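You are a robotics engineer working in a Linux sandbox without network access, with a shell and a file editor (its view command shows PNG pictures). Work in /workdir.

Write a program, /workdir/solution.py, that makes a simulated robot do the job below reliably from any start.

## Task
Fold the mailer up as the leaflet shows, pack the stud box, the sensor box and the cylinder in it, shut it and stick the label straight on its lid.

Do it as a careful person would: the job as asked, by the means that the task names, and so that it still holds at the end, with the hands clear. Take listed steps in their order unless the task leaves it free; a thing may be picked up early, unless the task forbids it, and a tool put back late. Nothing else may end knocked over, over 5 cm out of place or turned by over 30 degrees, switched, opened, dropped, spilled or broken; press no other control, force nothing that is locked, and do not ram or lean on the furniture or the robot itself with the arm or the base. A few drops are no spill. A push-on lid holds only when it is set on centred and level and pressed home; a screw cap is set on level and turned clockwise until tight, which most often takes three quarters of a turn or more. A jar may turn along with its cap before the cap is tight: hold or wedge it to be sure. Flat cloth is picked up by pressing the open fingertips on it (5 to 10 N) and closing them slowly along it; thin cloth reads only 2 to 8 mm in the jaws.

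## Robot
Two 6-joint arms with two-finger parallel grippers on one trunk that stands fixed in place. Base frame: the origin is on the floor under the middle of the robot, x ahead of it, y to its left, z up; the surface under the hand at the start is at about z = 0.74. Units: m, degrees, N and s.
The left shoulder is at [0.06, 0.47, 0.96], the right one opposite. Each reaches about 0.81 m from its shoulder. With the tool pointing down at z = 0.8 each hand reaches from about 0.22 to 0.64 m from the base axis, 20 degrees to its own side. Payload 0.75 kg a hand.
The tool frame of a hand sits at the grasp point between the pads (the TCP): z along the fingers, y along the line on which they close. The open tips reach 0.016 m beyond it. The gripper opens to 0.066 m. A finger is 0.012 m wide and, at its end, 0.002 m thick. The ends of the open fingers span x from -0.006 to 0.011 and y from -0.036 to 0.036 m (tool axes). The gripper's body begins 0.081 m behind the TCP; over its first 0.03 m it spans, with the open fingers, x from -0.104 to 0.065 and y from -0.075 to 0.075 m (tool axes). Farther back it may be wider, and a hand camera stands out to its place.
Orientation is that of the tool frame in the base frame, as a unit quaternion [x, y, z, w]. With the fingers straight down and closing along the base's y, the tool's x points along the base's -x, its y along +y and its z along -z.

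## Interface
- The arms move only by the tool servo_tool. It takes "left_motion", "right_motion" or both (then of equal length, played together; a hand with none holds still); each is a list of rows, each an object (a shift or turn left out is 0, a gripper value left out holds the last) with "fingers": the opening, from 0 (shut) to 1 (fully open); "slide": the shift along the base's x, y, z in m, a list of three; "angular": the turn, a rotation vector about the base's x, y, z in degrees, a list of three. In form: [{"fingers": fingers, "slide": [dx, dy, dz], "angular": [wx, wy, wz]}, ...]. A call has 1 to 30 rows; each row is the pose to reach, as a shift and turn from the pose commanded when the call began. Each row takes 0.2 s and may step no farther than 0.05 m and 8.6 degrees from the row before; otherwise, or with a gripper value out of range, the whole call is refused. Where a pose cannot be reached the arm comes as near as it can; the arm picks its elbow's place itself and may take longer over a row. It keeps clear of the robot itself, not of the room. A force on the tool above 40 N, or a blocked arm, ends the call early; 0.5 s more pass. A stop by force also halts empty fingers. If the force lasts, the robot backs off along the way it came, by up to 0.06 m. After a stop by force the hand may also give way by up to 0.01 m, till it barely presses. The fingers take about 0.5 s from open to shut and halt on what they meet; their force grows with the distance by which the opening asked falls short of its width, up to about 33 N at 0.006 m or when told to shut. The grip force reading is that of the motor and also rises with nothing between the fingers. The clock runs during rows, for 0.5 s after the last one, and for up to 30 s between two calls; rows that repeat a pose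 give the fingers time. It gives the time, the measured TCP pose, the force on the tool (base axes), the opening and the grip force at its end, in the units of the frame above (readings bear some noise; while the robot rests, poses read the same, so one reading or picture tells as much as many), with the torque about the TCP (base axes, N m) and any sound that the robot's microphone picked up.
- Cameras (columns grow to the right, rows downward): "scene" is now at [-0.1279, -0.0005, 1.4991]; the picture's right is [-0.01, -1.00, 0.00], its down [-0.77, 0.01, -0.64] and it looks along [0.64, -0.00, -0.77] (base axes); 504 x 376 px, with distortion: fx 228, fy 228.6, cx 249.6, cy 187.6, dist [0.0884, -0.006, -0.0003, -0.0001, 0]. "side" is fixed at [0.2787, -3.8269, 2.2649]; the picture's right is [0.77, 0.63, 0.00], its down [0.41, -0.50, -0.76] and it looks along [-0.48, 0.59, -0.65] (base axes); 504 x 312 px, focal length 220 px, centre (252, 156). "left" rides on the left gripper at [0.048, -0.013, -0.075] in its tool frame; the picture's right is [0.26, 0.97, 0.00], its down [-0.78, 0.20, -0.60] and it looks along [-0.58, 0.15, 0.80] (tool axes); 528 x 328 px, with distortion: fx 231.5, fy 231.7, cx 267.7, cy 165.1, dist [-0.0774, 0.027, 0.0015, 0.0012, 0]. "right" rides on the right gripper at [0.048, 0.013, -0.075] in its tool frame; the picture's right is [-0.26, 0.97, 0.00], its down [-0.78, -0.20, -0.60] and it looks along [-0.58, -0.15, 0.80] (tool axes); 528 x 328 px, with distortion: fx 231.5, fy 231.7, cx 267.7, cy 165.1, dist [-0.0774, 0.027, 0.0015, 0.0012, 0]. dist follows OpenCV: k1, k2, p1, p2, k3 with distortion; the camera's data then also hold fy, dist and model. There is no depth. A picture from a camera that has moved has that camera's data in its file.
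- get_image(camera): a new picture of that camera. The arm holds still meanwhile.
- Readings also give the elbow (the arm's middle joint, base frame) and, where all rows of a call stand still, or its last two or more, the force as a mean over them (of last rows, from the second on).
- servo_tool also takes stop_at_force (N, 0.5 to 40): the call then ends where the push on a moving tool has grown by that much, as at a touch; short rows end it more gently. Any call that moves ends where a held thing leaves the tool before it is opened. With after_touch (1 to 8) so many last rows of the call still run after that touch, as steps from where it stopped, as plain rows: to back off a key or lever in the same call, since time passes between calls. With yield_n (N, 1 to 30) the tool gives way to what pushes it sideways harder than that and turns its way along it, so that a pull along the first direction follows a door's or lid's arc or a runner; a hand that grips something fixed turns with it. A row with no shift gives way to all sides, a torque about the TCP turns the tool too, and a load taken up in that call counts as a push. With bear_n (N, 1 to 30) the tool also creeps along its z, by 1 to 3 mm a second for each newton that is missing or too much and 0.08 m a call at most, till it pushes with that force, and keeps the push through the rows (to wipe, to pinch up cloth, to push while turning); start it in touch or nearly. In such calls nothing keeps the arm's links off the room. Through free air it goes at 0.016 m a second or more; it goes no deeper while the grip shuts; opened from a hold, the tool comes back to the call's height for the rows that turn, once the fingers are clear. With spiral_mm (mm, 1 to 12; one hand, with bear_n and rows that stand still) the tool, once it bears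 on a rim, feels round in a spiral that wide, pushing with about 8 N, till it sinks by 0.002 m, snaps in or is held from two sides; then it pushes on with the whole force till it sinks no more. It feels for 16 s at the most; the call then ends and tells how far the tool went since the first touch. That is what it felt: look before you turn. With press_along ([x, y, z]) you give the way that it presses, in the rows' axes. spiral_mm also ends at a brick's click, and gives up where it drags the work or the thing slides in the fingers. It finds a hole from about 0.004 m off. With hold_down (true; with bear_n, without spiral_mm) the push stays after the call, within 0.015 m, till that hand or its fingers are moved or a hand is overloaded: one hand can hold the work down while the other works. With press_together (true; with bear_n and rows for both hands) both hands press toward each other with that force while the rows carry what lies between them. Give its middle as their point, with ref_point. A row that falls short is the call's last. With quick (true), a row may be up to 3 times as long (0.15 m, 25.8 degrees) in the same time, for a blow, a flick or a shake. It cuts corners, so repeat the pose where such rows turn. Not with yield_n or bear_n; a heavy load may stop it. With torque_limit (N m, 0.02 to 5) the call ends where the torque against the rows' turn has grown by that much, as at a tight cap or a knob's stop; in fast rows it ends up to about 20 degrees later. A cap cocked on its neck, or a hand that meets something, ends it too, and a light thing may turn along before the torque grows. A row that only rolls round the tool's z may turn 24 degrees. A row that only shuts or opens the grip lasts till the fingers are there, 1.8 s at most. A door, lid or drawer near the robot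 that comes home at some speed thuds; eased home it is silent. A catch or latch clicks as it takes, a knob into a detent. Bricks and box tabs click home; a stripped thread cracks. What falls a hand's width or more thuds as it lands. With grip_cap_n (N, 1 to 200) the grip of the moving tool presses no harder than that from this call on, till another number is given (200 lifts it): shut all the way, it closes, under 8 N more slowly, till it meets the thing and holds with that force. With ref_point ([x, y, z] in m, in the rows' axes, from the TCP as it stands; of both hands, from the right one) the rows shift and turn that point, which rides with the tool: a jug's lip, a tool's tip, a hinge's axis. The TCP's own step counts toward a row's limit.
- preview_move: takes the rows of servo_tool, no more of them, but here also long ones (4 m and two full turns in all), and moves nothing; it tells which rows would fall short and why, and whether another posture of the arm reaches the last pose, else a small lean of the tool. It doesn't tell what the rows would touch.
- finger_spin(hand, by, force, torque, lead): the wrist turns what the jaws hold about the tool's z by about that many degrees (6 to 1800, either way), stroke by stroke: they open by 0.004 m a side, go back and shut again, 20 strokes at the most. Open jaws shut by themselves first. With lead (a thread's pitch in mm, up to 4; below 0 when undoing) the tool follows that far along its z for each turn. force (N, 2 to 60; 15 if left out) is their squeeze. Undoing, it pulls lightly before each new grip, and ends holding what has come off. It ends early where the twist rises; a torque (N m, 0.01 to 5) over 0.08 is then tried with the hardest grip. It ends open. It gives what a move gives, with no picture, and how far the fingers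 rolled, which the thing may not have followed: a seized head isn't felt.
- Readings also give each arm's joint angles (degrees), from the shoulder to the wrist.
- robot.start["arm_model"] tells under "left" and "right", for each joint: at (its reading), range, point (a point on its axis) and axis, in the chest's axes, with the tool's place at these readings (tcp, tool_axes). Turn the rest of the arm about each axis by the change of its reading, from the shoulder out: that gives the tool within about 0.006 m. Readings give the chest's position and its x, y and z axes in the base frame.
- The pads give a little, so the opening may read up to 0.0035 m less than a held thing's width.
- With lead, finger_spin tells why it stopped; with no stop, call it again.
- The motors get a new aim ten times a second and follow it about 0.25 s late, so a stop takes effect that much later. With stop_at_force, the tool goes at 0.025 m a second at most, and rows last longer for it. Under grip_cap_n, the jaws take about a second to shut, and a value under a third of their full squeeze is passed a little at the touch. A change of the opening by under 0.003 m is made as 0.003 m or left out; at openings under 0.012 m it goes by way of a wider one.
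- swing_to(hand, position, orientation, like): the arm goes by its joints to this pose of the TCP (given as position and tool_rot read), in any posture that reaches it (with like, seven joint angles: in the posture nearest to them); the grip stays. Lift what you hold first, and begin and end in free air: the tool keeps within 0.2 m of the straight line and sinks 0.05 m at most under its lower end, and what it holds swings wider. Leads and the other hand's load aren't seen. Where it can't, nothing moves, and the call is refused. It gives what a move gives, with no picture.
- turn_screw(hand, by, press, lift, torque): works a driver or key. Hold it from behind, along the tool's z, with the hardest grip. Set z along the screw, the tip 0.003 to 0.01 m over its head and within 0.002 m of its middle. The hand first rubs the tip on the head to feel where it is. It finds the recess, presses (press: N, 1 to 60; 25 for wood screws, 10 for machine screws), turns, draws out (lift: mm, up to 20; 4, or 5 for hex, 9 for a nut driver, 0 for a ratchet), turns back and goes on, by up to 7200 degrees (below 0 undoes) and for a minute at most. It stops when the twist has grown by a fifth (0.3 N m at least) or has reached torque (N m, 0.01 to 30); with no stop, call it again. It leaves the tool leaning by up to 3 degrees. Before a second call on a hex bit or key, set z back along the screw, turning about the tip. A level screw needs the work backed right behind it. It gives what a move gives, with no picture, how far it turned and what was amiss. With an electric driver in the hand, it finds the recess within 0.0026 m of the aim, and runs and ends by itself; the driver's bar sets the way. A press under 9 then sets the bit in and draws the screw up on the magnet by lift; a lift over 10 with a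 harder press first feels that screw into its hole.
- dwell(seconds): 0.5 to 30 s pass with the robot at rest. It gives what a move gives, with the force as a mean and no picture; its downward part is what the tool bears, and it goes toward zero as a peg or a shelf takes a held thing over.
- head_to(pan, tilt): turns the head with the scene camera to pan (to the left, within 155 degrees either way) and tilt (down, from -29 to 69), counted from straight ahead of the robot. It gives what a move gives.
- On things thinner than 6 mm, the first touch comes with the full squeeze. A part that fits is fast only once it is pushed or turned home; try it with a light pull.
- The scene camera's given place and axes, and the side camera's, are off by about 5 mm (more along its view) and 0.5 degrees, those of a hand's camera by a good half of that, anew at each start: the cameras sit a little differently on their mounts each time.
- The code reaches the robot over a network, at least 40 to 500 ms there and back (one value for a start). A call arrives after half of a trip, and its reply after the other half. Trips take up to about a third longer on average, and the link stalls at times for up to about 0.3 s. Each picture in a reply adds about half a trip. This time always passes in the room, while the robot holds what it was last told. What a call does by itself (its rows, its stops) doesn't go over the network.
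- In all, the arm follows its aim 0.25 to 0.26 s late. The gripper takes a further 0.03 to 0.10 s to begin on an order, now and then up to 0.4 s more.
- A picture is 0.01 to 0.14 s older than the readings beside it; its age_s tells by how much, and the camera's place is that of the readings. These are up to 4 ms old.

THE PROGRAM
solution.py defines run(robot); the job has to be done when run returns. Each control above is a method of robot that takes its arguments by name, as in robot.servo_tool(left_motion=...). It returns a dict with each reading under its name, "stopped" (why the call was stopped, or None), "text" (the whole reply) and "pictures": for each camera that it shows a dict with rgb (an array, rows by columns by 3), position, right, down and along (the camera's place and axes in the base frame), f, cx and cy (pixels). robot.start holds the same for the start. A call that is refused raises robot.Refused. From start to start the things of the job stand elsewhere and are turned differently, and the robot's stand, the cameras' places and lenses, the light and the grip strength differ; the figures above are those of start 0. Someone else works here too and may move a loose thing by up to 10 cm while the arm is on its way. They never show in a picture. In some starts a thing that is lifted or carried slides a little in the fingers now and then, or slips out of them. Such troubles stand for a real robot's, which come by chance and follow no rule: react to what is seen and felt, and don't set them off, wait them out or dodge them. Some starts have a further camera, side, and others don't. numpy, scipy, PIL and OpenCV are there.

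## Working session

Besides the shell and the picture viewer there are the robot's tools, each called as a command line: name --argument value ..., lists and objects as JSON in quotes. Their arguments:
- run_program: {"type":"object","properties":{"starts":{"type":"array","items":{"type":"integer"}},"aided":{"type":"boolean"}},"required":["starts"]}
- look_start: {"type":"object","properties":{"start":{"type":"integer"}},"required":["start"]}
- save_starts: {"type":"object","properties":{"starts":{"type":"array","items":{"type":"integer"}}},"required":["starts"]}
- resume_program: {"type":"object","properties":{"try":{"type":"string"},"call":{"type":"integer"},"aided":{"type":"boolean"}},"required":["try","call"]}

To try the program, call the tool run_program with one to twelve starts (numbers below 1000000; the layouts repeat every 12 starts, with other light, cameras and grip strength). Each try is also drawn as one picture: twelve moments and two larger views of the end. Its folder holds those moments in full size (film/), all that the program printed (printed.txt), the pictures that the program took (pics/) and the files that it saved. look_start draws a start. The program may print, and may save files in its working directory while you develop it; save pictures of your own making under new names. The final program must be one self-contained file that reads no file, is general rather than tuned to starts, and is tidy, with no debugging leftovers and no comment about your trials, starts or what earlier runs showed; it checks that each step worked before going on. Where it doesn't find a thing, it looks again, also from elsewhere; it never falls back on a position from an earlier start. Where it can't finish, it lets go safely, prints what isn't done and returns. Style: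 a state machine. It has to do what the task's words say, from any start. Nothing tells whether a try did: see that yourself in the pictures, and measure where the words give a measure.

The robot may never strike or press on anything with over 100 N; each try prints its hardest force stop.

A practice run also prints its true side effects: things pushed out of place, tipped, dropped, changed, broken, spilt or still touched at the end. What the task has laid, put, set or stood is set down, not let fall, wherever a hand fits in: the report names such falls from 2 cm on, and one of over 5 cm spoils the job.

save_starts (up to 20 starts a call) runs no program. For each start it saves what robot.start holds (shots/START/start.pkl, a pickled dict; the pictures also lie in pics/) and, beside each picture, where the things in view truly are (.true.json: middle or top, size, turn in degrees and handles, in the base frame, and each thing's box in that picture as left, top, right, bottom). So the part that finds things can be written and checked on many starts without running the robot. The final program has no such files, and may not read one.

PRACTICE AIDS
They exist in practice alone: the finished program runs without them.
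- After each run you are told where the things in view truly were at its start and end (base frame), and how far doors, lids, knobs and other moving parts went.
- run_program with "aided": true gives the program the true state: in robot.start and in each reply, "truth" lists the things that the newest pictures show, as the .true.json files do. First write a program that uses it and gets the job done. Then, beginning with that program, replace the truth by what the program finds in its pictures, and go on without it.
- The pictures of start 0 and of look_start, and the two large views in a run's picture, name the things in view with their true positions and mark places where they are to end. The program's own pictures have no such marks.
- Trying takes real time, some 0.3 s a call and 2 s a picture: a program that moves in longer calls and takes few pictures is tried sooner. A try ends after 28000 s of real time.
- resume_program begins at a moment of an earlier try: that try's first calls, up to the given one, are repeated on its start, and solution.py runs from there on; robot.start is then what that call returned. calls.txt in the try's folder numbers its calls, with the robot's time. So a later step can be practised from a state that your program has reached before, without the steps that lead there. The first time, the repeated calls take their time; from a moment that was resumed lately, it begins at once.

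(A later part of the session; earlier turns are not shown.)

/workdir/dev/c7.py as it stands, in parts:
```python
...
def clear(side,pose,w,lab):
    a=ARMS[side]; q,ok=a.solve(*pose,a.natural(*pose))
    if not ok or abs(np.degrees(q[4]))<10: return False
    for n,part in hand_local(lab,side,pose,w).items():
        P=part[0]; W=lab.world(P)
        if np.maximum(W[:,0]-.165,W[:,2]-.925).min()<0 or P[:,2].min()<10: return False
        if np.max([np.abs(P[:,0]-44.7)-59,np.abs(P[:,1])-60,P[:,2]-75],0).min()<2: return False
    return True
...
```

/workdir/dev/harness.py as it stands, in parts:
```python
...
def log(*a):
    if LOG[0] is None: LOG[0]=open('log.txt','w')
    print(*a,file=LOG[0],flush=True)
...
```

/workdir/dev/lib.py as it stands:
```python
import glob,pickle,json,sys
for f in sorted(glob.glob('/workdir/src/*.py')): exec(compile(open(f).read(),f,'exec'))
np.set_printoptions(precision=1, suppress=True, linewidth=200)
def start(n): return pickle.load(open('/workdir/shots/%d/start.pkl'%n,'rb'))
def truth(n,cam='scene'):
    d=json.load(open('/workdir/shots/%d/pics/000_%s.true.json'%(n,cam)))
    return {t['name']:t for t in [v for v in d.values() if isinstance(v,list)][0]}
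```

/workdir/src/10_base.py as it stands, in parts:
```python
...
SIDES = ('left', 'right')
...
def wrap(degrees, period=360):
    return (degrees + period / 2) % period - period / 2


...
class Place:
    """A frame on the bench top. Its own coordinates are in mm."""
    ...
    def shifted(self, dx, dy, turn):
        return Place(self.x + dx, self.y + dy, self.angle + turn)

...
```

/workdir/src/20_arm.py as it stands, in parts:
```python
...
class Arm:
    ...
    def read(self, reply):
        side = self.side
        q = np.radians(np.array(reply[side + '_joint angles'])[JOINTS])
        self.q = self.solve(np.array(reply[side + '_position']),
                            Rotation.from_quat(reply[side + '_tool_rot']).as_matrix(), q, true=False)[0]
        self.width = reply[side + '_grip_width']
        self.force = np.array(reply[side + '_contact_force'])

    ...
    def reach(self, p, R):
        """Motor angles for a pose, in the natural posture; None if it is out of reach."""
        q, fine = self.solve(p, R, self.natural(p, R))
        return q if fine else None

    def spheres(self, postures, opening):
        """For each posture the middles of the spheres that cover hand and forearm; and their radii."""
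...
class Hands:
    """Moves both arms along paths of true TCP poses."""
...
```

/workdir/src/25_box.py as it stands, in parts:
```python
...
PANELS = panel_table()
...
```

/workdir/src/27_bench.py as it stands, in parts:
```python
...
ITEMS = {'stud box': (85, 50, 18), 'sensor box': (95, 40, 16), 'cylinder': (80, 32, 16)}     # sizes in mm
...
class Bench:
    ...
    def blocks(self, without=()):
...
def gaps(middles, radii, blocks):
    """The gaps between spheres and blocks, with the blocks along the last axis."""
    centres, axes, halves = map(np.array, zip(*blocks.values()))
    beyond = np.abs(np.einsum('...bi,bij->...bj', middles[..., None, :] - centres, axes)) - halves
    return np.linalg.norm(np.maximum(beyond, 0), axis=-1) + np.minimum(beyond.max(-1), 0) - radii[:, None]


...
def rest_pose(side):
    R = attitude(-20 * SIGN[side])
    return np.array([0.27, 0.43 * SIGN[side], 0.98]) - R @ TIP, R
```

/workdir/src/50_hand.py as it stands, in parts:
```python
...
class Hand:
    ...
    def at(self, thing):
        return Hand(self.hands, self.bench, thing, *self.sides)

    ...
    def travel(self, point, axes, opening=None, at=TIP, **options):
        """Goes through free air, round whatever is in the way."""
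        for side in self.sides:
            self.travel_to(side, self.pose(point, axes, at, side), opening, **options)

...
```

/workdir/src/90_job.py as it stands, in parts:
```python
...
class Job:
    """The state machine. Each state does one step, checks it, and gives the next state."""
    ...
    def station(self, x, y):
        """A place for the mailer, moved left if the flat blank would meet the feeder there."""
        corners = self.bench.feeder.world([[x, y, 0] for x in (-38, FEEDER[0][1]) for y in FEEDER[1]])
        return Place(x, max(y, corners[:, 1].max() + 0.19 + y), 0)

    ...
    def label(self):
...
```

run_program --starts '[2,4,8,9]' --aided true

```text
start 2: the program ran to its end; ended at 186 s after 96 calls; force stops 0; side effects: sensor box was let fall 3 cm into its place; picture: runs/073_start2/film.png
truly, at the start (base frame, m): mailer middle [0.291, 0.009, 0.741], turned -95.0 degrees; stud box middle [0.233, 0.347, 0.749], turned -79.0 degrees; mailer inside top [0.295, 0.008, 0.743], turned -95.0 degrees; sensor box middle [0.373, 0.317, 0.748], turned -90.0 degrees; cylinder middle [0.52, 0.319, 0.748], turned 50.0 degrees; label middle [0.449, -0.286, 0.815], turned -99.0 degrees; mailer back wall middle [0.379, 0.0, 0.741], turned to -0.0 degrees (shut 90.0, open 0.0); mailer right outer wall middle [0.279, -0.121, 0.741], turned to -0.0 degrees (shut 90.0, open 0.0); mailer front wall middle [0.204, 0.017, 0.741], turned to 0.0 degrees (shut 90.0, open 0.0); mailer right back ear middle [0.366, -0.119, 0.741], turned to 0.0 degrees (shut 90.0, open 0.0); mailer right wall top middle [0.276, -0.155, 0.741], turned to 0.0 degrees (shut 90.0, open 0.0); mailer right inner wall middle [0.272, -0.189, 0.741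], turned to 0.0 degrees (shut 90.0, open 0.0); mailer left outer wall middle [0.303, 0.138, 0.741], turned to -0.0 degrees (shut 90.0, open 0.0); mailer lid middle [0.465, -0.008, 0.741], turned to -0.0 degrees (shut 90.0, open 0.0); mailer left back ear middle [0.389, 0.12, 0.741], turned to 0.0 degrees (shut 90.0, open 0.0); mailer left front ear middle [0.216, 0.136, 0.741], turned to -0.0 degrees (shut 90.0, open 0.0)
truly, at the end (base frame, m): mailer middle [0.291, 0.009, 0.741], turned -95.0 degrees; stud box middle [0.233, 0.347, 0.749], turned -79.0 degrees; mailer inside top [0.295, 0.008, 0.743], turned -95.0 degrees; sensor box middle [0.378, 0.398, 0.748], turned -92.0 degrees; cylinder middle [0.563, 0.32, 0.748], turned 50.0 degrees; label middle [0.449, -0.286, 0.815], turned -99.0 degrees; mailer left inner wall middle [0.31, 0.207, 0.741], turned to 0.0 degrees (shut 90.0, open 0.0); mailer left wall top middle [0.307, 0.173, 0.741], turned to 0.0 degrees (shut 90.0, open 0.0); mailer left front ear middle [0.216, 0.136, 0.741], turned to -0.0 degrees (shut 90.0, open 0.0); mailer left outer wall middle [0.303, 0.138, 0.741], turned to -0.0 degrees (shut 90.0, open 0.0); mailer left back ear middle [0.389, 0.12, 0.741], turned to 0.0 degrees (shut 90.0, open 0.0); mailer front wall middle [0.204, 0.017, 0.741], turned to 0.0 degrees (shut 90.0, open 0.0); mailer left lid wing middle [0.475, 0.102, 0.741], turned to 0.0 degrees (shut 90.0, open 0.0); label feeder middle [0.493, -0.294, 0.777], turned -99.0 degrees; mailer right inner wall middle [0.272, -0.189, 0.741], turned to 0.0 degrees (shut 90.0, open 0.0); mailer back wall middle [0.379, 0.0, 0.741], turned to -0.0 degrees (shut 90.0, open 0.0)
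truly, parts that move: mailer back wall turns from 90 (shut) to 0 (open) degrees: -0 at the start, -0 to -0 on the way, -0 at the end; mailer right outer wall turns from 90 (shut) to 0 (open) degrees: -0 at the start, -0 to -0 on the way, -0 at the end; mailer front wall turns from 90 (shut) to 0 (open) degrees: 0 at the start, 0 to 0 on the way, 0 at the end; mailer right back ear turns from 90 (shut) to 0 (open) degrees: 0 at the start, 0 to 0 on the way, 0 at the end; mailer right wall top turns from 90 (shut) to 0 (open) degrees: 0 at the start, 0 to 0 on the way, 0 at the end; mailer right inner wall turns from 90 (shut) to 0 (open) degrees: 0 at the start, 0 to 0 on the way, 0 at the end; mailer left outer wall turns from 90 (shut) to 0 (open) degrees: -0 at the start, -0 to -0 on the way, -0 at the end; mailer lid turns from 90 (shut) to 0 (open) degrees: -0 at the start, -0 to -0 on the way, -0 at the end
make room: a move was cut short (stopped in row 6 (left hand): the held thing left the tool; the commanded pose is now the measured one); trying again
make room: a move was cut short (out of reach); trying again
make room: a move was cut short (out of reach); trying again
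make room@62 make room@76 make room@90 FAIL@93 Trouble('a move was cut short (out of reach)') t=183 real=207

start 4: the program ran to its end; ended at 173 s after 100 calls; force stops 0; side effects: spares box lid is still touched; spares box left dust is still touched; picture: runs/073_start4/film.png
truly, at the start (base frame, m): mailer middle [0.293, 0.146, 0.741], turned -59.0 degrees; stud box middle [0.257, 0.369, 0.749], turned -54.0 degrees; mailer inside top [0.296, 0.148, 0.743], turned -59.0 degrees; sensor box middle [0.321, 0.484, 0.748], turned 52.0 degrees; cylinder middle [0.541, 0.376, 0.748], turned -81.0 degrees; label middle [0.262, -0.262, 0.815], turned -103.0 degrees; mailer right front ear middle [0.28, -0.001, 0.741], turned to -0.0 degrees (shut 90.0, open 0.0); mailer right outer wall middle [0.359, 0.034, 0.741], turned to -0.0 degrees (shut 90.0, open 0.0); mailer right wall top middle [0.377, 0.004, 0.741], turned to 0.0 degrees (shut 90.0, open 0.0); mailer front wall middle [0.217, 0.101, 0.741], turned to 0.0 degrees (shut 90.0, open 0.0); mailer right inner wall middle [0.395, -0.025, 0.741], turned to 0.0 degrees (shut 90.0, open 0.0); mailer right back ear middle [0.428, 0.087, 0.741], turned to 0.0 degrees (shut 90.0, open 0.0); mailer back wall middle [0.368, 0.191, 0.741], turned to -0.0 degrees (shut 90.0, open 0.0); mailer left outer wall middle [0.226, 0.258, 0.741], turned to -0.0 degrees (shut 90.0, open 0.0); mailer right lid wing middle [0.499, 0.141, 0.741], turned to 0.0 degrees (shut 90.0, open 0.0); mailer left lid wing middle [0.386, 0.33, 0.741], turned to 0.0 degrees (shut 90.0, open 0.0)
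truly, at the end (base frame, m): mailer middle [0.318, 0.061, 0.741], turned -89.0 degrees; stud box middle [0.418, 0.44, 0.749], turned -54.0 degrees; mailer inside top [0.322, 0.061, 0.743], turned -89.0 degrees; sensor box middle [0.321, 0.484, 0.748], turned 52.0 degrees; cylinder middle [0.541, 0.376, 0.748], turned -81.0 degrees; label middle [0.262, -0.262, 0.815], turned -103.0 degrees; mailer left lid wing middle [0.353, 0.171, 0.831], turned to -1.4 degrees (shut 90.0, open 0.0); mailer right lid wing middle [0.356, -0.049, 0.831], turned to 0.1 degrees (shut 90.0, open 0.0); mailer tuck flap middle [0.395, 0.062, 0.902], turned to -0.5 degrees (shut 90.0, open 0.0); mailer right back ear middle [0.357, -0.058, 0.765], turned to -10.7 degrees (shut 90.0, open 0.0); mailer right outer wall middle [0.32, -0.069, 0.742], turned to 0.0 degrees (shut 90.0, open 0.0); mailer right front ear middle [0.233, -0.061, 0.742], turned to 0.0 degrees (shut 90.0, open 0.0); mailer lid middle [0.354, 0.061, 0.83], turned to -78.8 degrees (shut 90.0, open 0.0); mailer left back ear middle [0.352, 0.181, 0.765], turned to -10.7 degrees (shut 90.0, open 0.0); mailer right inner wall middle [0.321, -0.139, 0.742], turned to 0.0 degrees (shut 90.0, open 0.0); mailer back wall middle [0.35, 0.061, 0.762], turned to 139.1 degrees (shut 90.0, open 0.0)
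truly, parts that move: mailer right front ear turns from 90 (shut) to 0 (open) degrees: -0 at the start, -0 to -0 on the way, 0 at the end; mailer right outer wall turns from 90 (shut) to 0 (open) degrees: -0 at the start, -0.4 to -0 on the way, 0 at the end; mailer right wall top turns from 90 (shut) to 0 (open) degrees: 0 at the start, 0 to 0.5 on the way, 0.4 at the end; mailer front wall turns from 90 (shut) to 0 (open) degrees: 0 at the start, 0 to 0.1 on the way, 0.1 at the end; mailer right inner wall turns from 90 (shut) to 0 (open) degrees: 0 at the start, 0 to 0 on the way, 0 at the end; mailer right back ear turns from 90 (shut) to 0 (open) degrees: 0 at the start, -18.7 to 0 on the way, -10.7 at the end; mailer back wall turns from 90 (shut) to 0 (open) degrees: -0 at the start, -0 to 139.1 on the way, 139.1 at the end; mailer left outer wall turns from 90 (shut) to 0 (open) degrees: -0 at the start, -0 to 0.1 on the way, 0.1 at the end
square up@40 square up@57 back wall@62 FAIL@97 Trouble('the left hand cannot reach [0.5 0.1 0.9]') t=172 real=252

start 8: the program ran to its end; ended at 268 s after 157 calls; force stops 0; side effects: spares box is still touched; picture: runs/073_start8/film.png
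truly, at the start (base frame, m): mailer middle [0.322, 0.077, 0.741], turned -45.0 degrees; stud box middle [0.286, 0.408, 0.749], turned -96.0 degrees; mailer inside top [0.324, 0.079, 0.743], turned -45.0 degrees; sensor box middle [0.374, 0.439, 0.748], turned 115.0 degrees; cylinder middle [0.496, 0.471, 0.748], turned -9.0 degrees; label middle [0.491, -0.303, 0.815], turned -74.0 degrees; mailer front wall middle [0.26, 0.014, 0.741], turned to 0.0 degrees (shut 90.0, open 0.0); mailer right front ear middle [0.346, -0.069, 0.741], turned to -0.0 degrees (shut 90.0, open 0.0); mailer right outer wall middle [0.414, -0.015, 0.741], turned to -0.0 degrees (shut 90.0, open 0.0); mailer right wall top middle [0.439, -0.039, 0.741], turned to 0.0 degrees (shut 90.0, open 0.0); mailer back wall middle [0.384, 0.139, 0.741], turned to -0.0 degrees (shut 90.0, open 0.0); mailer left outer wall middle [0.229, 0.168, 0.741], turned to -0.0 degrees (shut 90.0, open 0.0); mailer right back ear middle [0.468, 0.054, 0.741], turned to 0.0 degrees (shut 90.0, open 0.0); mailer right inner wall middle [0.463, -0.063, 0.741], turned to 0.0 degrees (shut 90.0, open 0.0); mailer left back ear middle [0.297, 0.223, 0.741], turned to 0.0 degrees (shut 90.0, open 0.0); mailer left lid wing middle [0.366, 0.278, 0.741], turned to 0.0 degrees (shut 90.0, open 0.0)
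truly, at the end (base frame, m): mailer middle [0.404, 0.065, 0.741], turned -87.0 degrees; stud box middle [0.286, 0.408, 0.749], turned -96.0 degrees; mailer inside top [0.408, 0.065, 0.743], turned -87.0 degrees; sensor box middle [0.374, 0.439, 0.748], turned 115.0 degrees; cylinder middle [0.496, 0.471, 0.748], turned -9.0 degrees; label middle [0.491, -0.303, 0.815], turned -74.0 degrees; mailer right outer wall middle [0.411, -0.065, 0.742], turned to 0.0 degrees (shut 90.0, open 0.0); mailer left front ear middle [0.33, 0.181, 0.769], turned to -5.3 degrees (shut 90.0, open 0.0); mailer right front ear middle [0.342, -0.058, 0.769], turned to -5.3 degrees (shut 90.0, open 0.0); mailer right back ear middle [0.483, -0.05, 0.768], turned to -16.9 degrees (shut 90.0, open 0.0); mailer right wall top middle [0.413, -0.1, 0.742], turned to 0.3 degrees (shut 90.0, open 0.0); mailer front wall middle [0.338, 0.062, 0.771], turned to 70.9 degrees (shut 90.0, open 0.0); mailer back wall middle [0.471, 0.069, 0.772], turned to 71.8 degrees (shut 90.0, open 0.0); mailer right inner wall middle [0.415, -0.134, 0.742], turned to -0.0 degrees (shut 90.0, open 0.0); mailer left wall top middle [0.396, 0.23, 0.742], turned to 0.4 degrees (shut 90.0, open 0.0); mailer left outer wall middle [0.398, 0.195, 0.742], turned to 0.0 degrees (shut 90.0, open 0.0)
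truly, parts that move: mailer front wall turns from 90 (shut) to 0 (open) degrees: 0 at the start, 0 to 144.5 on the way, 70.9 at the end; mailer right front ear turns from 90 (shut) to 0 (open) degrees: -0 at the start, -17.8 to 0.1 on the way, -5.3 at the end; mailer right outer wall turns from 90 (shut) to 0 (open) degrees: -0 at the start, -0 to 0.1 on the way, 0 at the end; mailer right wall top turns from 90 (shut) to 0 (open) degrees: 0 at the start, 0 to 0.5 on the way, 0.3 at the end; mailer back wall turns from 90 (shut) to 0 (open) degrees: -0 at the start, -0 to 132.1 on the way, 71.8 at the end; mailer left outer wall turns from 90 (shut) to 0 (open) degrees: -0 at the start, -0 to 0.1 on the way, 0 at the end; mailer right back ear turns from 90 (shut) to 0 (open) degrees: 0 at the start, -37.8 to 0.1 on the way, -16.9 at the end; mailer right inner wall turns from 90 (shut) to 0 (open) degrees: 0 at the start, 0 to 0 on the way, -0 at the end
move up@103 front wall@103 left side@136 FAIL@154 Trouble('the left hand cannot reach [0.3 0.2 0.8]') t=268 real=401

start 9: the program ran to its end; ended at 403 s after 223 calls; force stops 0; side effects: spares box is still touched; picture: runs/073_start9/film.png
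truly, at the start (base frame, m): mailer middle [0.34, 0.113, 0.741], turned -105.0 degrees; stud box middle [0.487, 0.424, 0.749], turned -35.0 degrees; mailer inside top [0.343, 0.112, 0.743], turned -105.0 degrees; sensor box middle [0.281, 0.397, 0.748], turned -134.0 degrees; cylinder middle [0.52, 0.246, 0.748], turned -135.0 degrees; label middle [0.311, -0.325, 0.815], turned -88.0 degrees; mailer left inner wall middle [0.392, 0.305, 0.741], turned to 0.0 degrees (shut 90.0, open 0.0); mailer left wall top middle [0.383, 0.272, 0.741], turned to 0.0 degrees (shut 90.0, open 0.0); mailer left outer wall middle [0.374, 0.238, 0.741], turned to -0.0 degrees (shut 90.0, open 0.0); mailer left front ear middle [0.288, 0.252, 0.741], turned to -0.0 degrees (shut 90.0, open 0.0); mailer left back ear middle [0.455, 0.206, 0.741], turned to 0.0 degrees (shut 90.0, open 0.0); mailer right wall top middle [0.296, -0.046, 0.741], turned to 0.0 degrees (shut 90.0, open 0.0); mailer right outer wall middle [0.305, -0.012, 0.741], turned to -0.0 degrees (shut 90.0, open 0.0); mailer right inner wall middle [0.287, -0.079, 0.741], turned to 0.0 degrees (shut 90.0, open 0.0); mailer right front ear middle [0.224, 0.02, 0.741], turned to -0.0 degrees (shut 90.0, open 0.0); mailer right back ear middle [0.392, -0.025, 0.741], turned to 0.0 degrees (shut 90.0, open 0.0)
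truly, at the end (base frame, m): mailer middle [0.465, 0.048, 0.741], turned -88.0 degrees; stud box middle [0.487, 0.424, 0.749], turned -35.0 degrees; mailer inside top [0.469, 0.048, 0.743], turned -88.0 degrees; sensor box middle [0.281, 0.397, 0.748], turned -134.0 degrees; cylinder middle [0.569, 0.316, 0.748], turned -135.0 degrees; label middle [0.311, -0.325, 0.815], turned -88.0 degrees; mailer left inner wall middle [0.458, 0.245, 0.754], turned to 8.9 degrees (shut 90.0, open 0.0); mailer left wall top middle [0.459, 0.212, 0.742], turned to 11.4 degrees (shut 90.0, open 0.0); mailer right outer wall middle [0.47, -0.082, 0.742], turned to 0.3 degrees (shut 90.0, open 0.0); mailer left outer wall middle [0.461, 0.178, 0.742], turned to 0.1 degrees (shut 90.0, open 0.0); mailer right front ear middle [0.396, -0.075, 0.766], turned to -1.3 degrees (shut 90.0, open 0.0); mailer right back ear middle [0.54, -0.069, 0.768], turned to -8.3 degrees (shut 90.0, open 0.0); mailer back wall middle [0.533, 0.05, 0.771], turned to 68.4 degrees (shut 90.0, open 0.0); mailer front wall middle [0.391, 0.045, 0.767], turned to 55.7 degrees (shut 90.0, open 0.0); mailer right wall top middle [0.471, -0.117, 0.742], turned to 0.0 degrees (shut 90.0, open 0.0); mailer left front ear middle [0.409, 0.142, 0.78], turned to 85.8 degrees (shut 90.0, open 0.0)
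truly, parts that move: mailer left inner wall turns from 90 (shut) to 0 (open) degrees: 0 at the start, 0 to 24.5 on the way, 8.9 at the end; mailer left wall top turns from 90 (shut) to 0 (open) degrees: 0 at the start, 0 to 34.8 on the way, 11.4 at the end; mailer left outer wall turns from 90 (shut) to 0 (open) degrees: -0 at the start, -0 to 12.8 on the way, 0.1 at the end; mailer left front ear turns from 90 (shut) to 0 (open) degrees: -0 at the start, -0 to 150.3 on the way, 85.8 at the end; mailer left back ear turns from 90 (shut) to 0 (open) degrees: 0 at the start, -21.3 to 141.9 on the way, 80.9 at the end; mailer right wall top turns from 90 (shut) to 0 (open) degrees: 0 at the start, 0 to 0.3 on the way, 0 at the end; mailer right outer wall turns from 90 (shut) to 0 (open) degrees: -0 at the start, -0.2 to 0.4 on the way, 0.3 at the end; mailer right inner wall turns from 90 (shut) to 0 (open) degrees: 0 at the start, 0 to 0 on the way, -0 at the end
move up@132 front wall@132 left side@176 FAIL@220 Trouble('the left inner wall could not be gripped') t=402 real=586
```

```bash
cd /workdir; cat > dev/lg.sh <<'EOF'
#!/bin/bash
# lg.sh try from-call [to-call]
awk -v a=$2 -v b=${3:-9999} '{n=$1+0; if($1=="===")n=$(NF-1)+0; if(n>0)c=n; if(c>=a&&c<=b)print}' /workdir/runs/$1/log.txt | grep -v '^  File\|^    [a-z~^]\|^Traceback\|^ *[~^]*$' | sed 's/travel.travel_to/T/; s/(0,0,[12],a-\?0,t0)//' | cut -c1-${W:-150}
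EOF
chmod +x dev/lg.sh; W=190 dev/lg.sh 073_start2 25 93 | grep -v " T " | head -60; echo; dev/lg.sh 073_start4 62 | grep -v " T "; grep -B12 "cannot reach" runs/073_start4/log.txt | grep "File" | tail -5
```

```text
25 survey.travel_to m(7,8,1,a-0,t0)  | r(22,-432,238)e(1,-0,-2)f(3,1,0)w66
cal (0.2837, 0.0020, -4.7) ([(0.2890, 0.0065, -5.1)], {'left': 5, 'right': 5}, np.float64(1.7373780126527296)) (0.2910, 0.0090, -5.0)
=== make room call 25 t=56
   item cylinder (0.5180, 0.3165, 50.0) True
28 make_room.take_item m  | l(201,330,29)e(0,1,-1)f(2,-1,1)w47
32 make_room.take_item m  | l(202,329,9)e(1,0,2)f(3,-0,2)w47
33 take_item.grip m  | l(202,330,8)e(2,1,2)f(2,0,10)w32
34 step.make_room m  | l(200,330,33)e(-0,1,-1)f(-1,0,-4)w32
35 step.make_room m  | l(237,339,14)e(-5,3,-2)f(-6,1,1)w32
36 settle.settle !l:cylinder -9 m  | l(248,335,19)e(6,-2,3)f(-7,1,1)w32
37 settle.settle !l:cylinder -9 m  | l(241,336,14)e(-2,-0,-2)f(7,-1,-4)w32
38 settle.settle !l:cylinder -9 m  | l(243,336,18)e(1,-0,2)f(-2,1,-4)w32
39 step.make_room m  | l(242,337,9)e(0,0,2)f(2,0,7)w32
40 release_item.grip m  | l(242,337,7)e(-0,1,0)f(-0,-0,2)w47
41 release_item.back_off m  | l(240,337,91)e(-2,1,-1)f(-1,-0,-3)w47
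   item cylinder (0.5610, 0.3175, 50.0) True
=== make room call 42 t=90
   item sensor box (0.3710, 0.3145, -90.0) True
46 make_room.take_item m  | l(54,315,31)e(-0,1,1)f(1,-0,1)w55
48 make_room.take_item m  | l(53,312,6)e(-1,-2,-0)f(0,0,2)w55
49 take_item.grip m  | l(54,312,6)e(-1,-2,-1)f(1,-1,8)w39
50 step.make_room m  | l(53,312,33)e(-1,-2,-1)f(-1,0,-4)w39
   [51] stopped in row 6 (left hand): the held thing left the tool; the commanded pose is now the measured one
51 step.make_room m  | l(56,398,17)e(-0,0,0)f(1,-0,1)w18
52 recover.relax !l:sensor box -10 m  | l(56,398,17)e(0,-0,-0)f(1,-0,1)w0
53 recover.grip !l:sensor box -10 m  | l(56,398,17)e(0,0,0)f(1,-0,0)w25
54 recover.back_off m  | l(53,398,84)e(-3,-0,-3)f(-1,-0,-3)w25
55 recover.relax m  | r(16,-448,233)e(0,0,-1)f(2,1,3)w66
56 recover.grip m  | r(16,-448,232)e(-0,-0,-1)f(2,1,2)w66
57 recover.back_off m  | r(14,-444,301)e(-1,-1,-3)f(0,-0,-2)w66
58 recover.travel_to m  | l(-57,421,239)e(-1,1,-1)f(4,-2,1)w66
59 recover.travel_to m  | r(21,-437,238)e(1,-1,-2)f(0,1,2)w66
62 SEE  m  | r(21,-437,238)e(1,-1,-2)f(0,1,2)w66
=== make room call 62 t=129
   item stud box (0.2310, 0.3445, -79.0) True
   [65] left hand out of reach, approached as far as the arm can: row 2 (row 2: the arm would meet the robot's body; short by 0.016 m and 0.0 degrees)
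65 make_room.take_item !l:deck -5 m  | l(-85,320,44)e(-0,0,-0)f(1,-1,3)w66
66 recover.relax !l:deck -6 m  | l(-86,321,44)e(-0,0,-0)f(1,0,3)w66
67 recover.grip !l:deck -6 m  | l(-86,321,44)e(-1,1,-1)f(1,-1,2)w66
68 recover.back_off !l:deck -5 m  | l(-84,310,109)e(-3,3,-4)f(-0,0,-3)w66
69 recover.relax m  | r(20,-438,233)e(1,-0,-3)f(-0,-0,2)w66
70 recover.grip m  | r(20,-438,233)e(0,-1,-3)f(0,-0,2)w66
71 recover.back_off m  | r(21,-437,302)e(1,0,-4)f(1,-1,-4)w66
72 recover.travel_to m  | l(-60,423,237)e(-4,3,-3)f(1,1,-4)w66
73 recover.travel_to m  | r(21,-437,236)e(2,-0,-4)f(0,-0,3)w66
76 SEE  m  | r(21,-437,236)e(2,-0,-4)f(0,-0,3)w66
=== make room call 76 t=152
   item stud box (0.2310, 0.3445, -79.0) True
   [79] left hand out of reach, approached as far as the arm can: row 2 (row 2: the arm would meet the robot's body; short by 0.024 m and 0.0 degrees)
79 make_room.take_item !l:deck -5 m  | l(-89,324,50)e(-0,0,0)f(2,-1,2)w66
80 recover.relax !l:deck -8 m  | l(-89,324,50)e(-0,0,-0)f(1,1,2)w66
81 recover.grip !l:deck -8 m  | l(-89,325,50)e(-1,0,-1)f(-0,0,2)w66
82 recover.back_off !l:deck -7 m  | l(-88,311,114)e(-4,2,-4)f(-0,1,-4)w66
83 recover.relax m  | r(22,-437,229)e(2,0,-5)f(0,-1,1)w66
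84 recover.grip m  | r(22,-437,229)e(2,0,-5)f(-0,-0,1)w66
85 recover.back_off m  | r(21,-437,301)e(-0,-1,-3)f(1,-0,-2)w66
86 recover.travel_to m  | l(-59,422,236)e(-3,2,-4)f(1,-0,-4)w66
87 recover.travel_to m  | r(20,-435,240)e(1,1,-0)f(-0,1,2)w66
90 SEE  m  | r(20,-435,240)e(1,1,-0)f(-0,1,2)w66
=== make room call 90 t=176

62 SEE  m(7,7,1,a-1,t0)  | r(1,-226,151)e(1,-1,1)f(3,4,-1)w0
=== back wall call 62 t=106
64 back_wall.pin m  | r(-13,50,15)e(2,0,3)f(0,1,1)w0
68 back_wall.pin m  | r(-15,49,3)e(-0,-1,-1)f(-1,-4,2)w0
69 pin.press m  | r(-15,50,2)e(-0,-0,-2)f(-2,5,18)w0
72 SEE  m(0,-1,1,a0,t0)  | r(-15,50,2)e(-0,-0,-2)f(-2,5,18)w0
74 lift_lid.lift_edge m  | l(209,92,12)e(2,-2,0)f(1,-0,1)w38
78 lift_lid.lift_edge m  | l(209,93,5)e(1,-1,2)f(-9,6,3)w38
79 lift_lid.lift_edge m  | l(203,91,5)e(2,-1,3)f(17,1,-1)w40
80 lift_lid.lift_edge m(-1,-1,1,a0,t0) ba=3 li=2 | l(203,91,16)e(3,-0,5)f(16,0,-2)w40
81 lift_lid.lift_edge m(-1,-1,1,a0,t0) ba=-0 Lw=8 li=77 | l(126,90,98)e(-3,-2,4)f(7,-1,4)w39
82 back_wall.lift_lid m(-1,-1,1,a0,t0) Lw=0 li=32 | l(154,98,129)e(0,0,4)f(-1,-0,-4)w38
86 SEE li m(-1,-1,1,a0,t0)  | l(0,224,151)e(0,-1,1)f(4,-2,-1)w38
88 back_wall.pinch_lid m ba=7 li=64 | l(124,87,106)e(3,1,4)f(-5,4,0)w66
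89 pinch_lid.grip m Lw=4 li=78 | l(126,87,106)e(4,1,3)f(3,2,0)w4
90 back_wall.raise_back_wall m(1,0,1,a1,t0) ba=106 Lw=10 li=-44 | l(84,89,147)e(8,3,7)f(12,-2,1)w6
91 back_wall.raise_back_wall m(3,0,1,a2,t0) ba=131 Lw=-0 li=-67 | l(58,89,134)e(14,3,14)f(15,1,6)w3
92 let_go.relax m(3,0,1,a2,t0)  | r(-16,51,2)e(-0,0,-0)f(-1,1,8)w0
93 back_wall.let_go m(1,-4,1,a2,t0)  | r(-28,-111,72)e(2,-1,4)f(2,5,-1)w0
94 back_wall.crease_back_wall m(1,-4,1,a2,t0)  | l(49,85,134)e(5,-1,13)f(4,-0,4)w2
95 back_wall.crease_back_wall m(1,-4,2,a2,t0) Lbe=-5 li=-73 Rbe=-5 | l(45,85,129)e(9,-1,19)f(8,-2,16)w2
97 back_wall.crease_back_wall m(0,-4,1,a2,t0) Lbe=-11 li=-79 Rbe=-11 | l(55,85,125)e(3,-1,8)f(-4,4,4)w2
<run_path>.Trouble: the left hand cannot reach [0.5 0.1 0.9]
  File "solution.py", line 939, in crease_back_wall
  File "solution.py", line 813, in go
  File "solution.py", line 809, in trace
  File "solution.py", line 283, in trace
```

```bash
cd /workdir; dev/lg.sh 073_start8 103 ; grep "File" runs/073_start8/log.txt | tail -6; echo;  dev/lg.sh 073_start9 132
```

```text
103 SEE  m(-8,0,2,a1,t0)  | r(2,-226,149)e(2,-1,-1)f(4,4,-1)w0
=== move up call 103 t=180
=== front wall call 103 t=180
104 T m  | r(12,-72,51)e(3,0,1)f(-3,-5,1)w0
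105 front_wall.pin m  | r(12,-71,17)e(3,1,5)f(-1,-2,2)w0
109 front_wall.pin m(1,1,1,a0,t0)  | r(12,-70,9)e(3,2,5)f(-5,-4,3)w0
110 pin.press m(1,1,1,a0,t0)  | r(12,-70,8)e(3,2,4)f(7,-0,23)w0
113 SEE  m(1,1,1,a0,t0)  | r(12,-70,8)e(3,2,4)f(7,-0,23)w0
114 T m  | l(-106,-51,54)e(-1,2,1)f(-3,6,2)w42
115 lift_front_wall.lift_edge m  | l(-106,-54,13)e(-1,-1,1)f(1,-2,2)w42
117 lift_front_wall.lift_edge m  | l(-103,-51,5)e(2,1,2)f(-2,2,10)w42
118 lift_front_wall.lift_edge m  | l(-96,-50,5)e(2,2,2)f(-16,8,8)w44
119 lift_front_wall.lift_edge m(1,-0,1,a0,t0)  | l(-95,-50,6)e(2,3,-3)f(-15,2,-3)w44
120 lift_front_wall.lift_edge m(3,-1,1,a-1,t0) fr=69 | l(-55,-48,64)e(2,4,2)f(-13,10,14)w43
121 front_wall.lift_front_wall m(3,-1,1,a-1,t0) fr=32 | l(-99,-51,68)e(0,2,-0)f(-0,1,-2)w42
124 SEE fr m(3,-1,1,a-1,t0)  | l(-99,-51,68)e(0,2,-0)f(-0,1,-2)w42
125 front_wall.push_front_wall m(-1,0,1,a0,t0) fr=19 | l(-106,-52,17)e(-4,-0,2)f(-7,7,4)w18
126 front_wall.push_front_wall m(-1,0,1,a0,t0) fr=127 | l(-18,-48,50)e(-3,0,2)f(-5,3,4)w18
127 let_go.relax m(4,2,1,a0,t0)  | r(13,-69,11)e(3,1,3)f(1,1,-0)w0
128 front_wall.let_go m(13,2,1,a2,t0) fr=117 | r(10,-146,73)e(1,-0,-1)f(3,4,-3)w0
129 front_wall.push_front_wall m(21,7,1,a4,t0) fr=140 Lfe=-4 Rfe=-4 | l(11,-42,39)e(12,6,8)f(-6,6,17)w19
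131 front_wall.push_front_wall m(1,2,2,a3,t0) fr=71 | l(-85,-48,108)e(1,2,-0)f(0,1,-3)w18
132 T m(1,2,2,a3,t0)  | l(2,227,151)e(2,2,1)f(6,-2,-2)w18
133 T m(1,2,2,a3,t0)  | r(1,-226,150)e(1,-1,0)f(4,3,-1)w0
136 SEE fr,Lfe,Rfe m(1,2,2,a3,t0)  | r(1,-226,150)e(1,-1,0)f(4,3,-1)w0
=== left side call 136 t=240
137 T m  | r(2,-73,82)e(2,-1,2)f(-3,-4,1)w44
138 left_side.pin m  | r(1,-73,13)e(1,-0,1)f(-2,-2,2)w44
140 left_side.pin m(1,1,1,a0,t0)  | r(0,-71,8)e(0,1,4)f(-3,-4,5)w44
141 pin.press m(1,2,1,a0,t0)  | r(0,-71,8)e(0,1,4)f(2,-5,20)w44
144 SEE  m(1,2,1,a0,t0)  | r(0,-71,8)e(0,1,4)f(2,-5,20)w44
145 T m  | l(95,144,75)e(1,2,-1)f(-5,3,1)w0
146 fold_ears.fold_ear m ba=71 Lbe=-16 Lw=-12 | l(96,127,27)e(2,5,1)f(-6,6,3)w0
147 fold_ears.fold_ear m Lbe=142 Lw=-0 | l(36,64,36)e(0,2,-0)f(-4,3,2)w0
149 fold_ears.fold_ear m Lbe=81 Rbe=-17 | l(27,164,88)e(0,2,-1)f(-0,-0,-4)w0
150 T m li=-52 | l(3,226,151)e(3,1,1)f(1,-1,-4)w0
153 SEE Lbe,ba m  | l(3,226,151)e(3,1,1)f(1,-1,-4)w0
154 T m  | l(-94,144,74)e(2,1,1)f(2,-1,1)w0
<run_path>.Trouble: the left hand cannot reach [0.3 0.2 0.8]
  File "solution.py", line 1498, in left_side
  File "solution.py", line 1461, in fold_ears
  File "solution.py", line 999, in fold_ear
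  File "solution.py", line 813, in go
  File "solution.py", line 809, in trace
  File "solution.py", line 283, in trace

132 SEE  m(-2,1,2,a-1,t0)  | r(3,-225,153)e(3,0,3)f(4,4,-1)w0
=== move up call 132 t=232
=== front wall call 132 t=232
133 T m  | r(8,-71,55)e(-1,1,5)f(-4,-4,2)w0
134 front_wall.pin m  | r(8,-71,16)e(-1,1,4)f(-4,-3,2)w0
137 front_wall.pin m  | r(9,-71,4)e(0,1,-0)f(-5,-4,4)w0
138 pin.press m  | r(9,-71,3)e(0,1,-1)f(5,-2,23)w0
141 SEE  m  | r(9,-71,3)e(0,1,-1)f(5,-2,23)w0
142 T m  | l(-105,-55,55)e(-0,-2,2)f(-2,4,2)w42
143 lift_front_wall.lift_edge m  | l(-105,-53,14)e(0,-0,1)f(1,-0,2)w42
144 lift_front_wall.lift_edge m  | l(-106,-50,3)e(-1,2,-0)f(-5,7,7)w43
145 lift_front_wall.lift_edge m  | l(-94,-48,4)e(4,5,0)f(-13,3,2)w44
146 lift_front_wall.lift_edge m(1,0,1,a0,t0)  | l(-93,-48,5)e(3,4,-4)f(-11,-2,-3)w45
147 lift_front_wall.lift_edge m(1,0,1,a0,t0) fr=6 | l(-41,-41,52)e(14,11,-10)f(-4,5,0)w42
148 front_wall.lift_front_wall m(1,0,1,a0,t0)  | l(-98,-52,69)e(1,0,0)f(-0,-1,-3)w42
151 SEE fr m(1,0,1,a0,t0)  | l(-98,-52,69)e(1,0,0)f(-0,-1,-3)w42
152 T m  | l(-105,-49,53)e(-0,3,-0)f(1,-1,1)w42
153 lift_front_wall.lift_edge m  | l(-104,-51,12)e(0,2,-1)f(1,-0,1)w42
157 lift_front_wall.lift_edge m  | l(-105,-51,3)e(-0,1,-0)f(-1,1,10)w42
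158 lift_front_wall.lift_edge m  | l(-94,-50,4)e(4,3,0)f(-14,5,5)w44
159 lift_front_wall.lift_edge m fr=11 | l(-92,-50,9)e(5,2,-0)f(-13,1,-2)w44
160 lift_front_wall.lift_edge m fr=73 | l(-50,-45,54)e(5,8,-8)f(-7,6,2)w43
161 front_wall.lift_front_wall m fr=35 | l(-101,-54,68)e(-1,-2,-1)f(-0,0,-3)w42
164 SEE fr m  | l(-101,-54,68)e(-1,-2,-1)f(-0,0,-3)w42
165 front_wall.push_front_wall m fr=18 | l(-123,-53,15)e(-22,-1,-1)f(-19,12,7)w16
166 front_wall.push_front_wall m(1,-1,1,a0,t0) fr=125 | l(-14,-47,51)e(1,1,2)f(-5,5,4)w19
167 let_go.relax m(2,0,1,a0,t0)  | r(9,-71,4)e(0,0,1)f(-1,-3,6)w0
168 front_wall.let_go m(47,3,2,a5,t1) fr=69 | r(10,-149,67)e(1,-2,-2)f(4,3,-2)w0
169 front_wall.push_front_wall m(60,9,2,a6,t0)  | l(7,-33,19)e(8,16,-12)f(-3,4,3)w19
171 front_wall.push_front_wall m(50,8,2,a5,t0) fr=62 | l(-86,-48,108)e(-0,2,0)f(1,-0,-3)w19
172 T m(50,8,2,a5,t0)  | l(1,225,149)e(1,0,-1)f(5,-2,-1)w19
173 T m(50,8,2,a5,t0)  | r(-1,-227,152)e(-1,-2,2)f(4,3,-2)w0
176 SEE fr,Lfe,Rfe m(50,8,2,a5,t0)  | r(-1,-227,152)e(-1,-2,2)f(4,3,-2)w0
=== left side call 176 t=319
177 T m  | r(-0,-72,79)e(-0,-0,-1)f(-7,-5,0)w44
178 left_side.pin m  | r(-2,-73,9)e(-2,-0,-3)f(-3,-3,2)w44
181 left_side.pin m  | r(0,-70,6)e(0,2,2)f(2,2,2)w44
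182 pin.press m  | r(-1,-71,3)e(-1,1,-1)f(7,0,16)w44
185 SEE  m  | r(-1,-71,3)e(-1,1,-1)f(7,0,16)w44
186 T m  | l(94,140,75)e(-1,-2,1)f(-5,1,1)w0
187 fold_ears.fold_ear m(-0,-1,1,a0,t0) ba=63 | l(99,123,28)e(4,1,4)f(-3,5,5)w0
188 fold_ears.fold_ear m(-0,-1,1,a0,t0) ba=68 Lbe=141 | l(36,62,38)e(-1,-0,1)f(-4,3,2)w0
190 fold_ears.fold_ear m(-1,-1,1,a0,t0) Lbe=81 | l(29,161,91)e(0,0,1)f(2,-1,-3)w0
191 T m(-1,-1,1,a0,t0)  | l(-1,224,151)e(-1,-1,1)f(5,-2,-1)w0
194 SEE Lbe,ba m(-1,-1,1,a0,t0)  | l(-1,224,151)e(-1,-1,1)f(5,-2,-1)w0
195 T m  | l(-99,142,67)e(-1,-0,1)f(3,-3,-2)w0
196 fold_ears.fold_ear m  | l(-98,123,18)e(1,1,1)f(-3,2,2)w0
197 fold_ears.fold_ear m fr=56 Lfe=150 | l(-56,61,44)e(-1,-1,2)f(-2,4,2)w0
199 fold_ears.fold_ear m Lfe=86 | l(-49,160,100)e(1,-2,2)f(-0,-1,-4)w0
200 T m  | l(0,226,151)e(0,1,1)f(0,-0,-4)w0
203 SEE Lfe,fr m  | l(0,226,151)e(0,1,1)f(0,-0,-4)w0
204 T m  | l(-2,215,55)e(-2,-1,1)f(1,-0,2)w42
205 lift_inner_wall.lift_edge m  | l(-1,214,14)e(-1,-2,1)f(1,0,2)w42
209 lift_inner_wall.lift_edge m  | l(2,215,5)e(2,-0,1)f(-7,3,5)w42
210 lift_inner_wall.lift_edge m  | l(1,209,5)e(1,1,1)f(-6,13,5)w44
211 lift_inner_wall.lift_edge m  | l(1,208,9)e(1,2,-1)f(2,11,-2)w44
212 lift_inner_wall.lift_edge m(-0,-1,1,a0,t0) Li=24 Lo=13 Lt=35 | l(-2,159,61)e(-2,1,-4)f(-3,5,0)w42
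213 crease_side.lift_inner_wall m(-0,-1,1,a0,t0) Li=9 Lo=-0 Lt=14 | l(-1,205,69)e(-1,2,0)f(3,-1,-2)w42
214 T m(-0,-1,1,a0,t0)  | l(2,226,152)e(2,1,2)f(0,-0,-3)w42
217 SEE Lt,Li m(-0,-1,1,a0,t0)  | l(2,226,152)e(2,1,2)f(0,-0,-3)w42
218 T m  | l(-9,224,67)e(1,1,1)f(0,0,2)w45
219 crease_side.pinch_inner_wall m(1,-0,1,a-1,t0) Li=2 Lt=2 | l(1,208,16)e(1,9,-1)f(-6,14,4)w45
220 pinch_inner_wall.sweep m(6,-15,1,a-2,t0) Li=9 Lt=11 | l(1,183,36)e(1,0,3)f(-1,-0,-3)w0
<run_path>.Trouble: the left inner wall could not be gripped
```

```bash
cd /workdir; cat > dev/dry.py <<'EOF'
"""dry run of the states: reach, deck and hand-hand gaps, with no robot"""
exec(open('/workdir/dev/lib.py').read())
import traceback,collections
class R:
    def __init__(s,n): s.start=start(n)
class Eyes:
    def __init__(s,h,b): pass
    def __getattr__(s,k): return lambda *a,**k:None
WARN=collections.defaultdict(list); CTX={}
def who(): return '.'.join([f.name for f in traceback.extract_stack()[:-2] if f.name not in('play','stay','<lambda>','go','move','shift','trace','sweep','travel','travel_to')][-2:])
def fplay(self,plans,fingers=None,loads=None,**o):
    b=CTX['job'].bench; B=b.blocks(['bench','label',*PANELS,*ITEMS]); n=max(map(len,plans.values())); S={}
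    for h in SIDES:
        a=self[h]; plan=np.array(plans.get(h,[a.q])); plan=plan[(np.arange(n)*len(plan))//n]
        if fingers and h in fingers: a.width=max(np.atleast_1d(fingers[h])[-1],CTX.get('w',.005))
        S[h]=a.spheres(plan,a.width)
        if h in plans:
            g=gaps(*S[h],B).min((0,1))
            for k,x in zip(B,g):
                if x<.006: WARN[(who(),h,k)].append(x*1000)
            m=np.degrees(np.minimum(plan-a.limits[:,0],a.limits[:,1]-plan).min(0)); 
            if m.min()<8: WARN[(who(),h,'joint%d'%m.argmin())].append(m.min())
            if np.degrees(plan[:,2].min())<30: WARN[(who(),h,'elbow')].append(np.degrees(plan[:,2].min()))
            if np.degrees(np.abs(plan[:,4]).min())<10: WARN[(who(),h,'wrist0')].append(np.degrees(np.abs(plan[:,4]).min()))
            a.q=a.goal=plan[-1].copy()
    g=(np.linalg.norm(S['left'][0][:,:,None]-S['right'][0][:,None],axis=-1)-S['left'][1][:,None]-S['right'][1]).min()
    if g<.012: WARN[(who(),'both','gap')].append(g*1000)
    self.clicks+=1; CTX['t']+=.2*n+1
Hands.play=fplay; Hands.dwell=lambda s,t:None
def make(n,rng,at):
    job=Job(R(n)); CTX['job']=job; CTX['t']=0; t=truth(n)
    for h in SIDES:
        a=job.hands[h]; a.cal[:6]=np.radians(rng.uniform(-1,1,6)*[1,1,1,4,4,4]); a.q=a.goal=a.reach(*rest_pose(h))
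    job.bench.feeder=job.bench.label.place=Place(*LABELS[n%12])
    job.mailer.place=at(job).shifted(*rng.uniform(-1,1,3)*[.008,.016,4]); return job
def lab(n):
    for k in range(n,32,12):
        for c in('scene','right'):
            t=truth(k,c).get('label')
            if t: return (*t['centre'][:2],wrap(t['yaw']+90))
LABELS=[lab(n) for n in range(12)]
def dry(states,at,folds={},N=24,pre=None):
    WARN.clear(); fails=collections.Counter()
    for i in range(N):
        job=make(i%12,np.random.default_rng(i),at); job.folds.update(folds)
        if pre: pre(job,i)
        try:
            for s in states: getattr(job,s)()
        except Trouble as e:
            fails[(' '.join('%s:%d'%(f.name,f.lineno) for f in traceback.extract_tb(e.__traceback__)[1:4]),str(e)[:28])]+=1
    print(states,'t=%.0f'%CTX['t'])
    for k,v in fails.items(): print('  FAIL',v,k)
    for k,v in WARN.items(): print('  ',*k,'n=%d min %.0f'%(len(v),min(v)))
ENDS=dict(back=72,lid=-48,front=78)
if __name__=='__main__':
    A=sys.argv[1:]
    if 'b' in A: dry(['back_wall'],lambda j:j.station(.315,.06))
    if 'f' in A: dry(['front_wall'],lambda j:j.station(.405,.06),dict(back=72,lid=-48))
    if 's' in A: dry(['left_side','left_lock','right_side','right_lock'],lambda j:j.station(.405,.06),ENDS)
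    BOX={**ENDS,'back':90,'front':90,**{s+' '+p:90 for s in SIDES for p in('outer','top','inner','front ear','back ear')}}
    if 'c' in A: dry(['flap','wings','shut','label'],lambda j:Place(.36,.07,0),BOX)
EOF
time python3 dev/dry.py b f s c
```

```text
['back_wall'] t=67
  FAIL 4 ('back_wall:158 crease_back_wall:56 go:53', 'the left hand cannot reach [')
   back_wall.crease_back_wall left joint1 n=13 min 3
   crease_back_wall.grip left joint1 n=8 min 3
['front_wall'] t=46
   lift_front_wall.lift_edge both gap n=120 min 1
   front_wall.lift_front_wall both gap n=24 min 6
   front_wall.let_go both gap n=24 min 10
['left_side', 'left_lock', 'right_side', 'right_lock'] t=286
  FAIL 6 ('left_side:239 fold_ears:202 fold_ear:116', 'the left hand cannot reach [')
   fold_ears.fold_ear left joint5 n=16 min 3
   dry.left_lock right feeder n=7 min -9
   left_lock.back_off right feeder n=4 min -11
   fold_ears.fold_ear right deck n=36 min 5
   fold_ears.fold_ear right wrist0 n=52 min 1
   left_lock.nudge_front_wall left wrist0 n=8 min 6
   lift_inner_wall.lift_edge right feeder n=4 min 4
   crease_side.pinch_inner_wall right feeder n=4 min 0
   dry.left_lock right joint1 n=3 min 5
   left_lock.grip right joint1 n=2 min 5
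   left_lock.look right feeder n=1 min 3
['flap', 'wings', 'shut', 'label'] t=198
  FAIL 6 ('shut:324 swing_lid:75 travel:75', 'the left hand cannot reach [')
  FAIL 3 ('label:343 choose_label_grasp:45', 'there is no way to take the ')
   wings.squeeze_wings right feeder n=13 min -4
   shut.swing_lid left joint1 n=21 min 3
   dry.label right deck n=11 min -3
   dry.label right clutter n=7 min -4
   label.grip right feeder n=7 min -4
   wings.squeeze_wings right joint1 n=8 min 5
   dry.label right feeder n=6 min -4
   label.grip right deck n=2 min 0
   wings.bend_wings left wrist0 n=5 min 7
   dry.shut left deck n=1 min 6
   wings.bend_wings right wrist0 n=1 min 9
real	0m56.288s
user	0m56.084s
sys	0m0.192s
```

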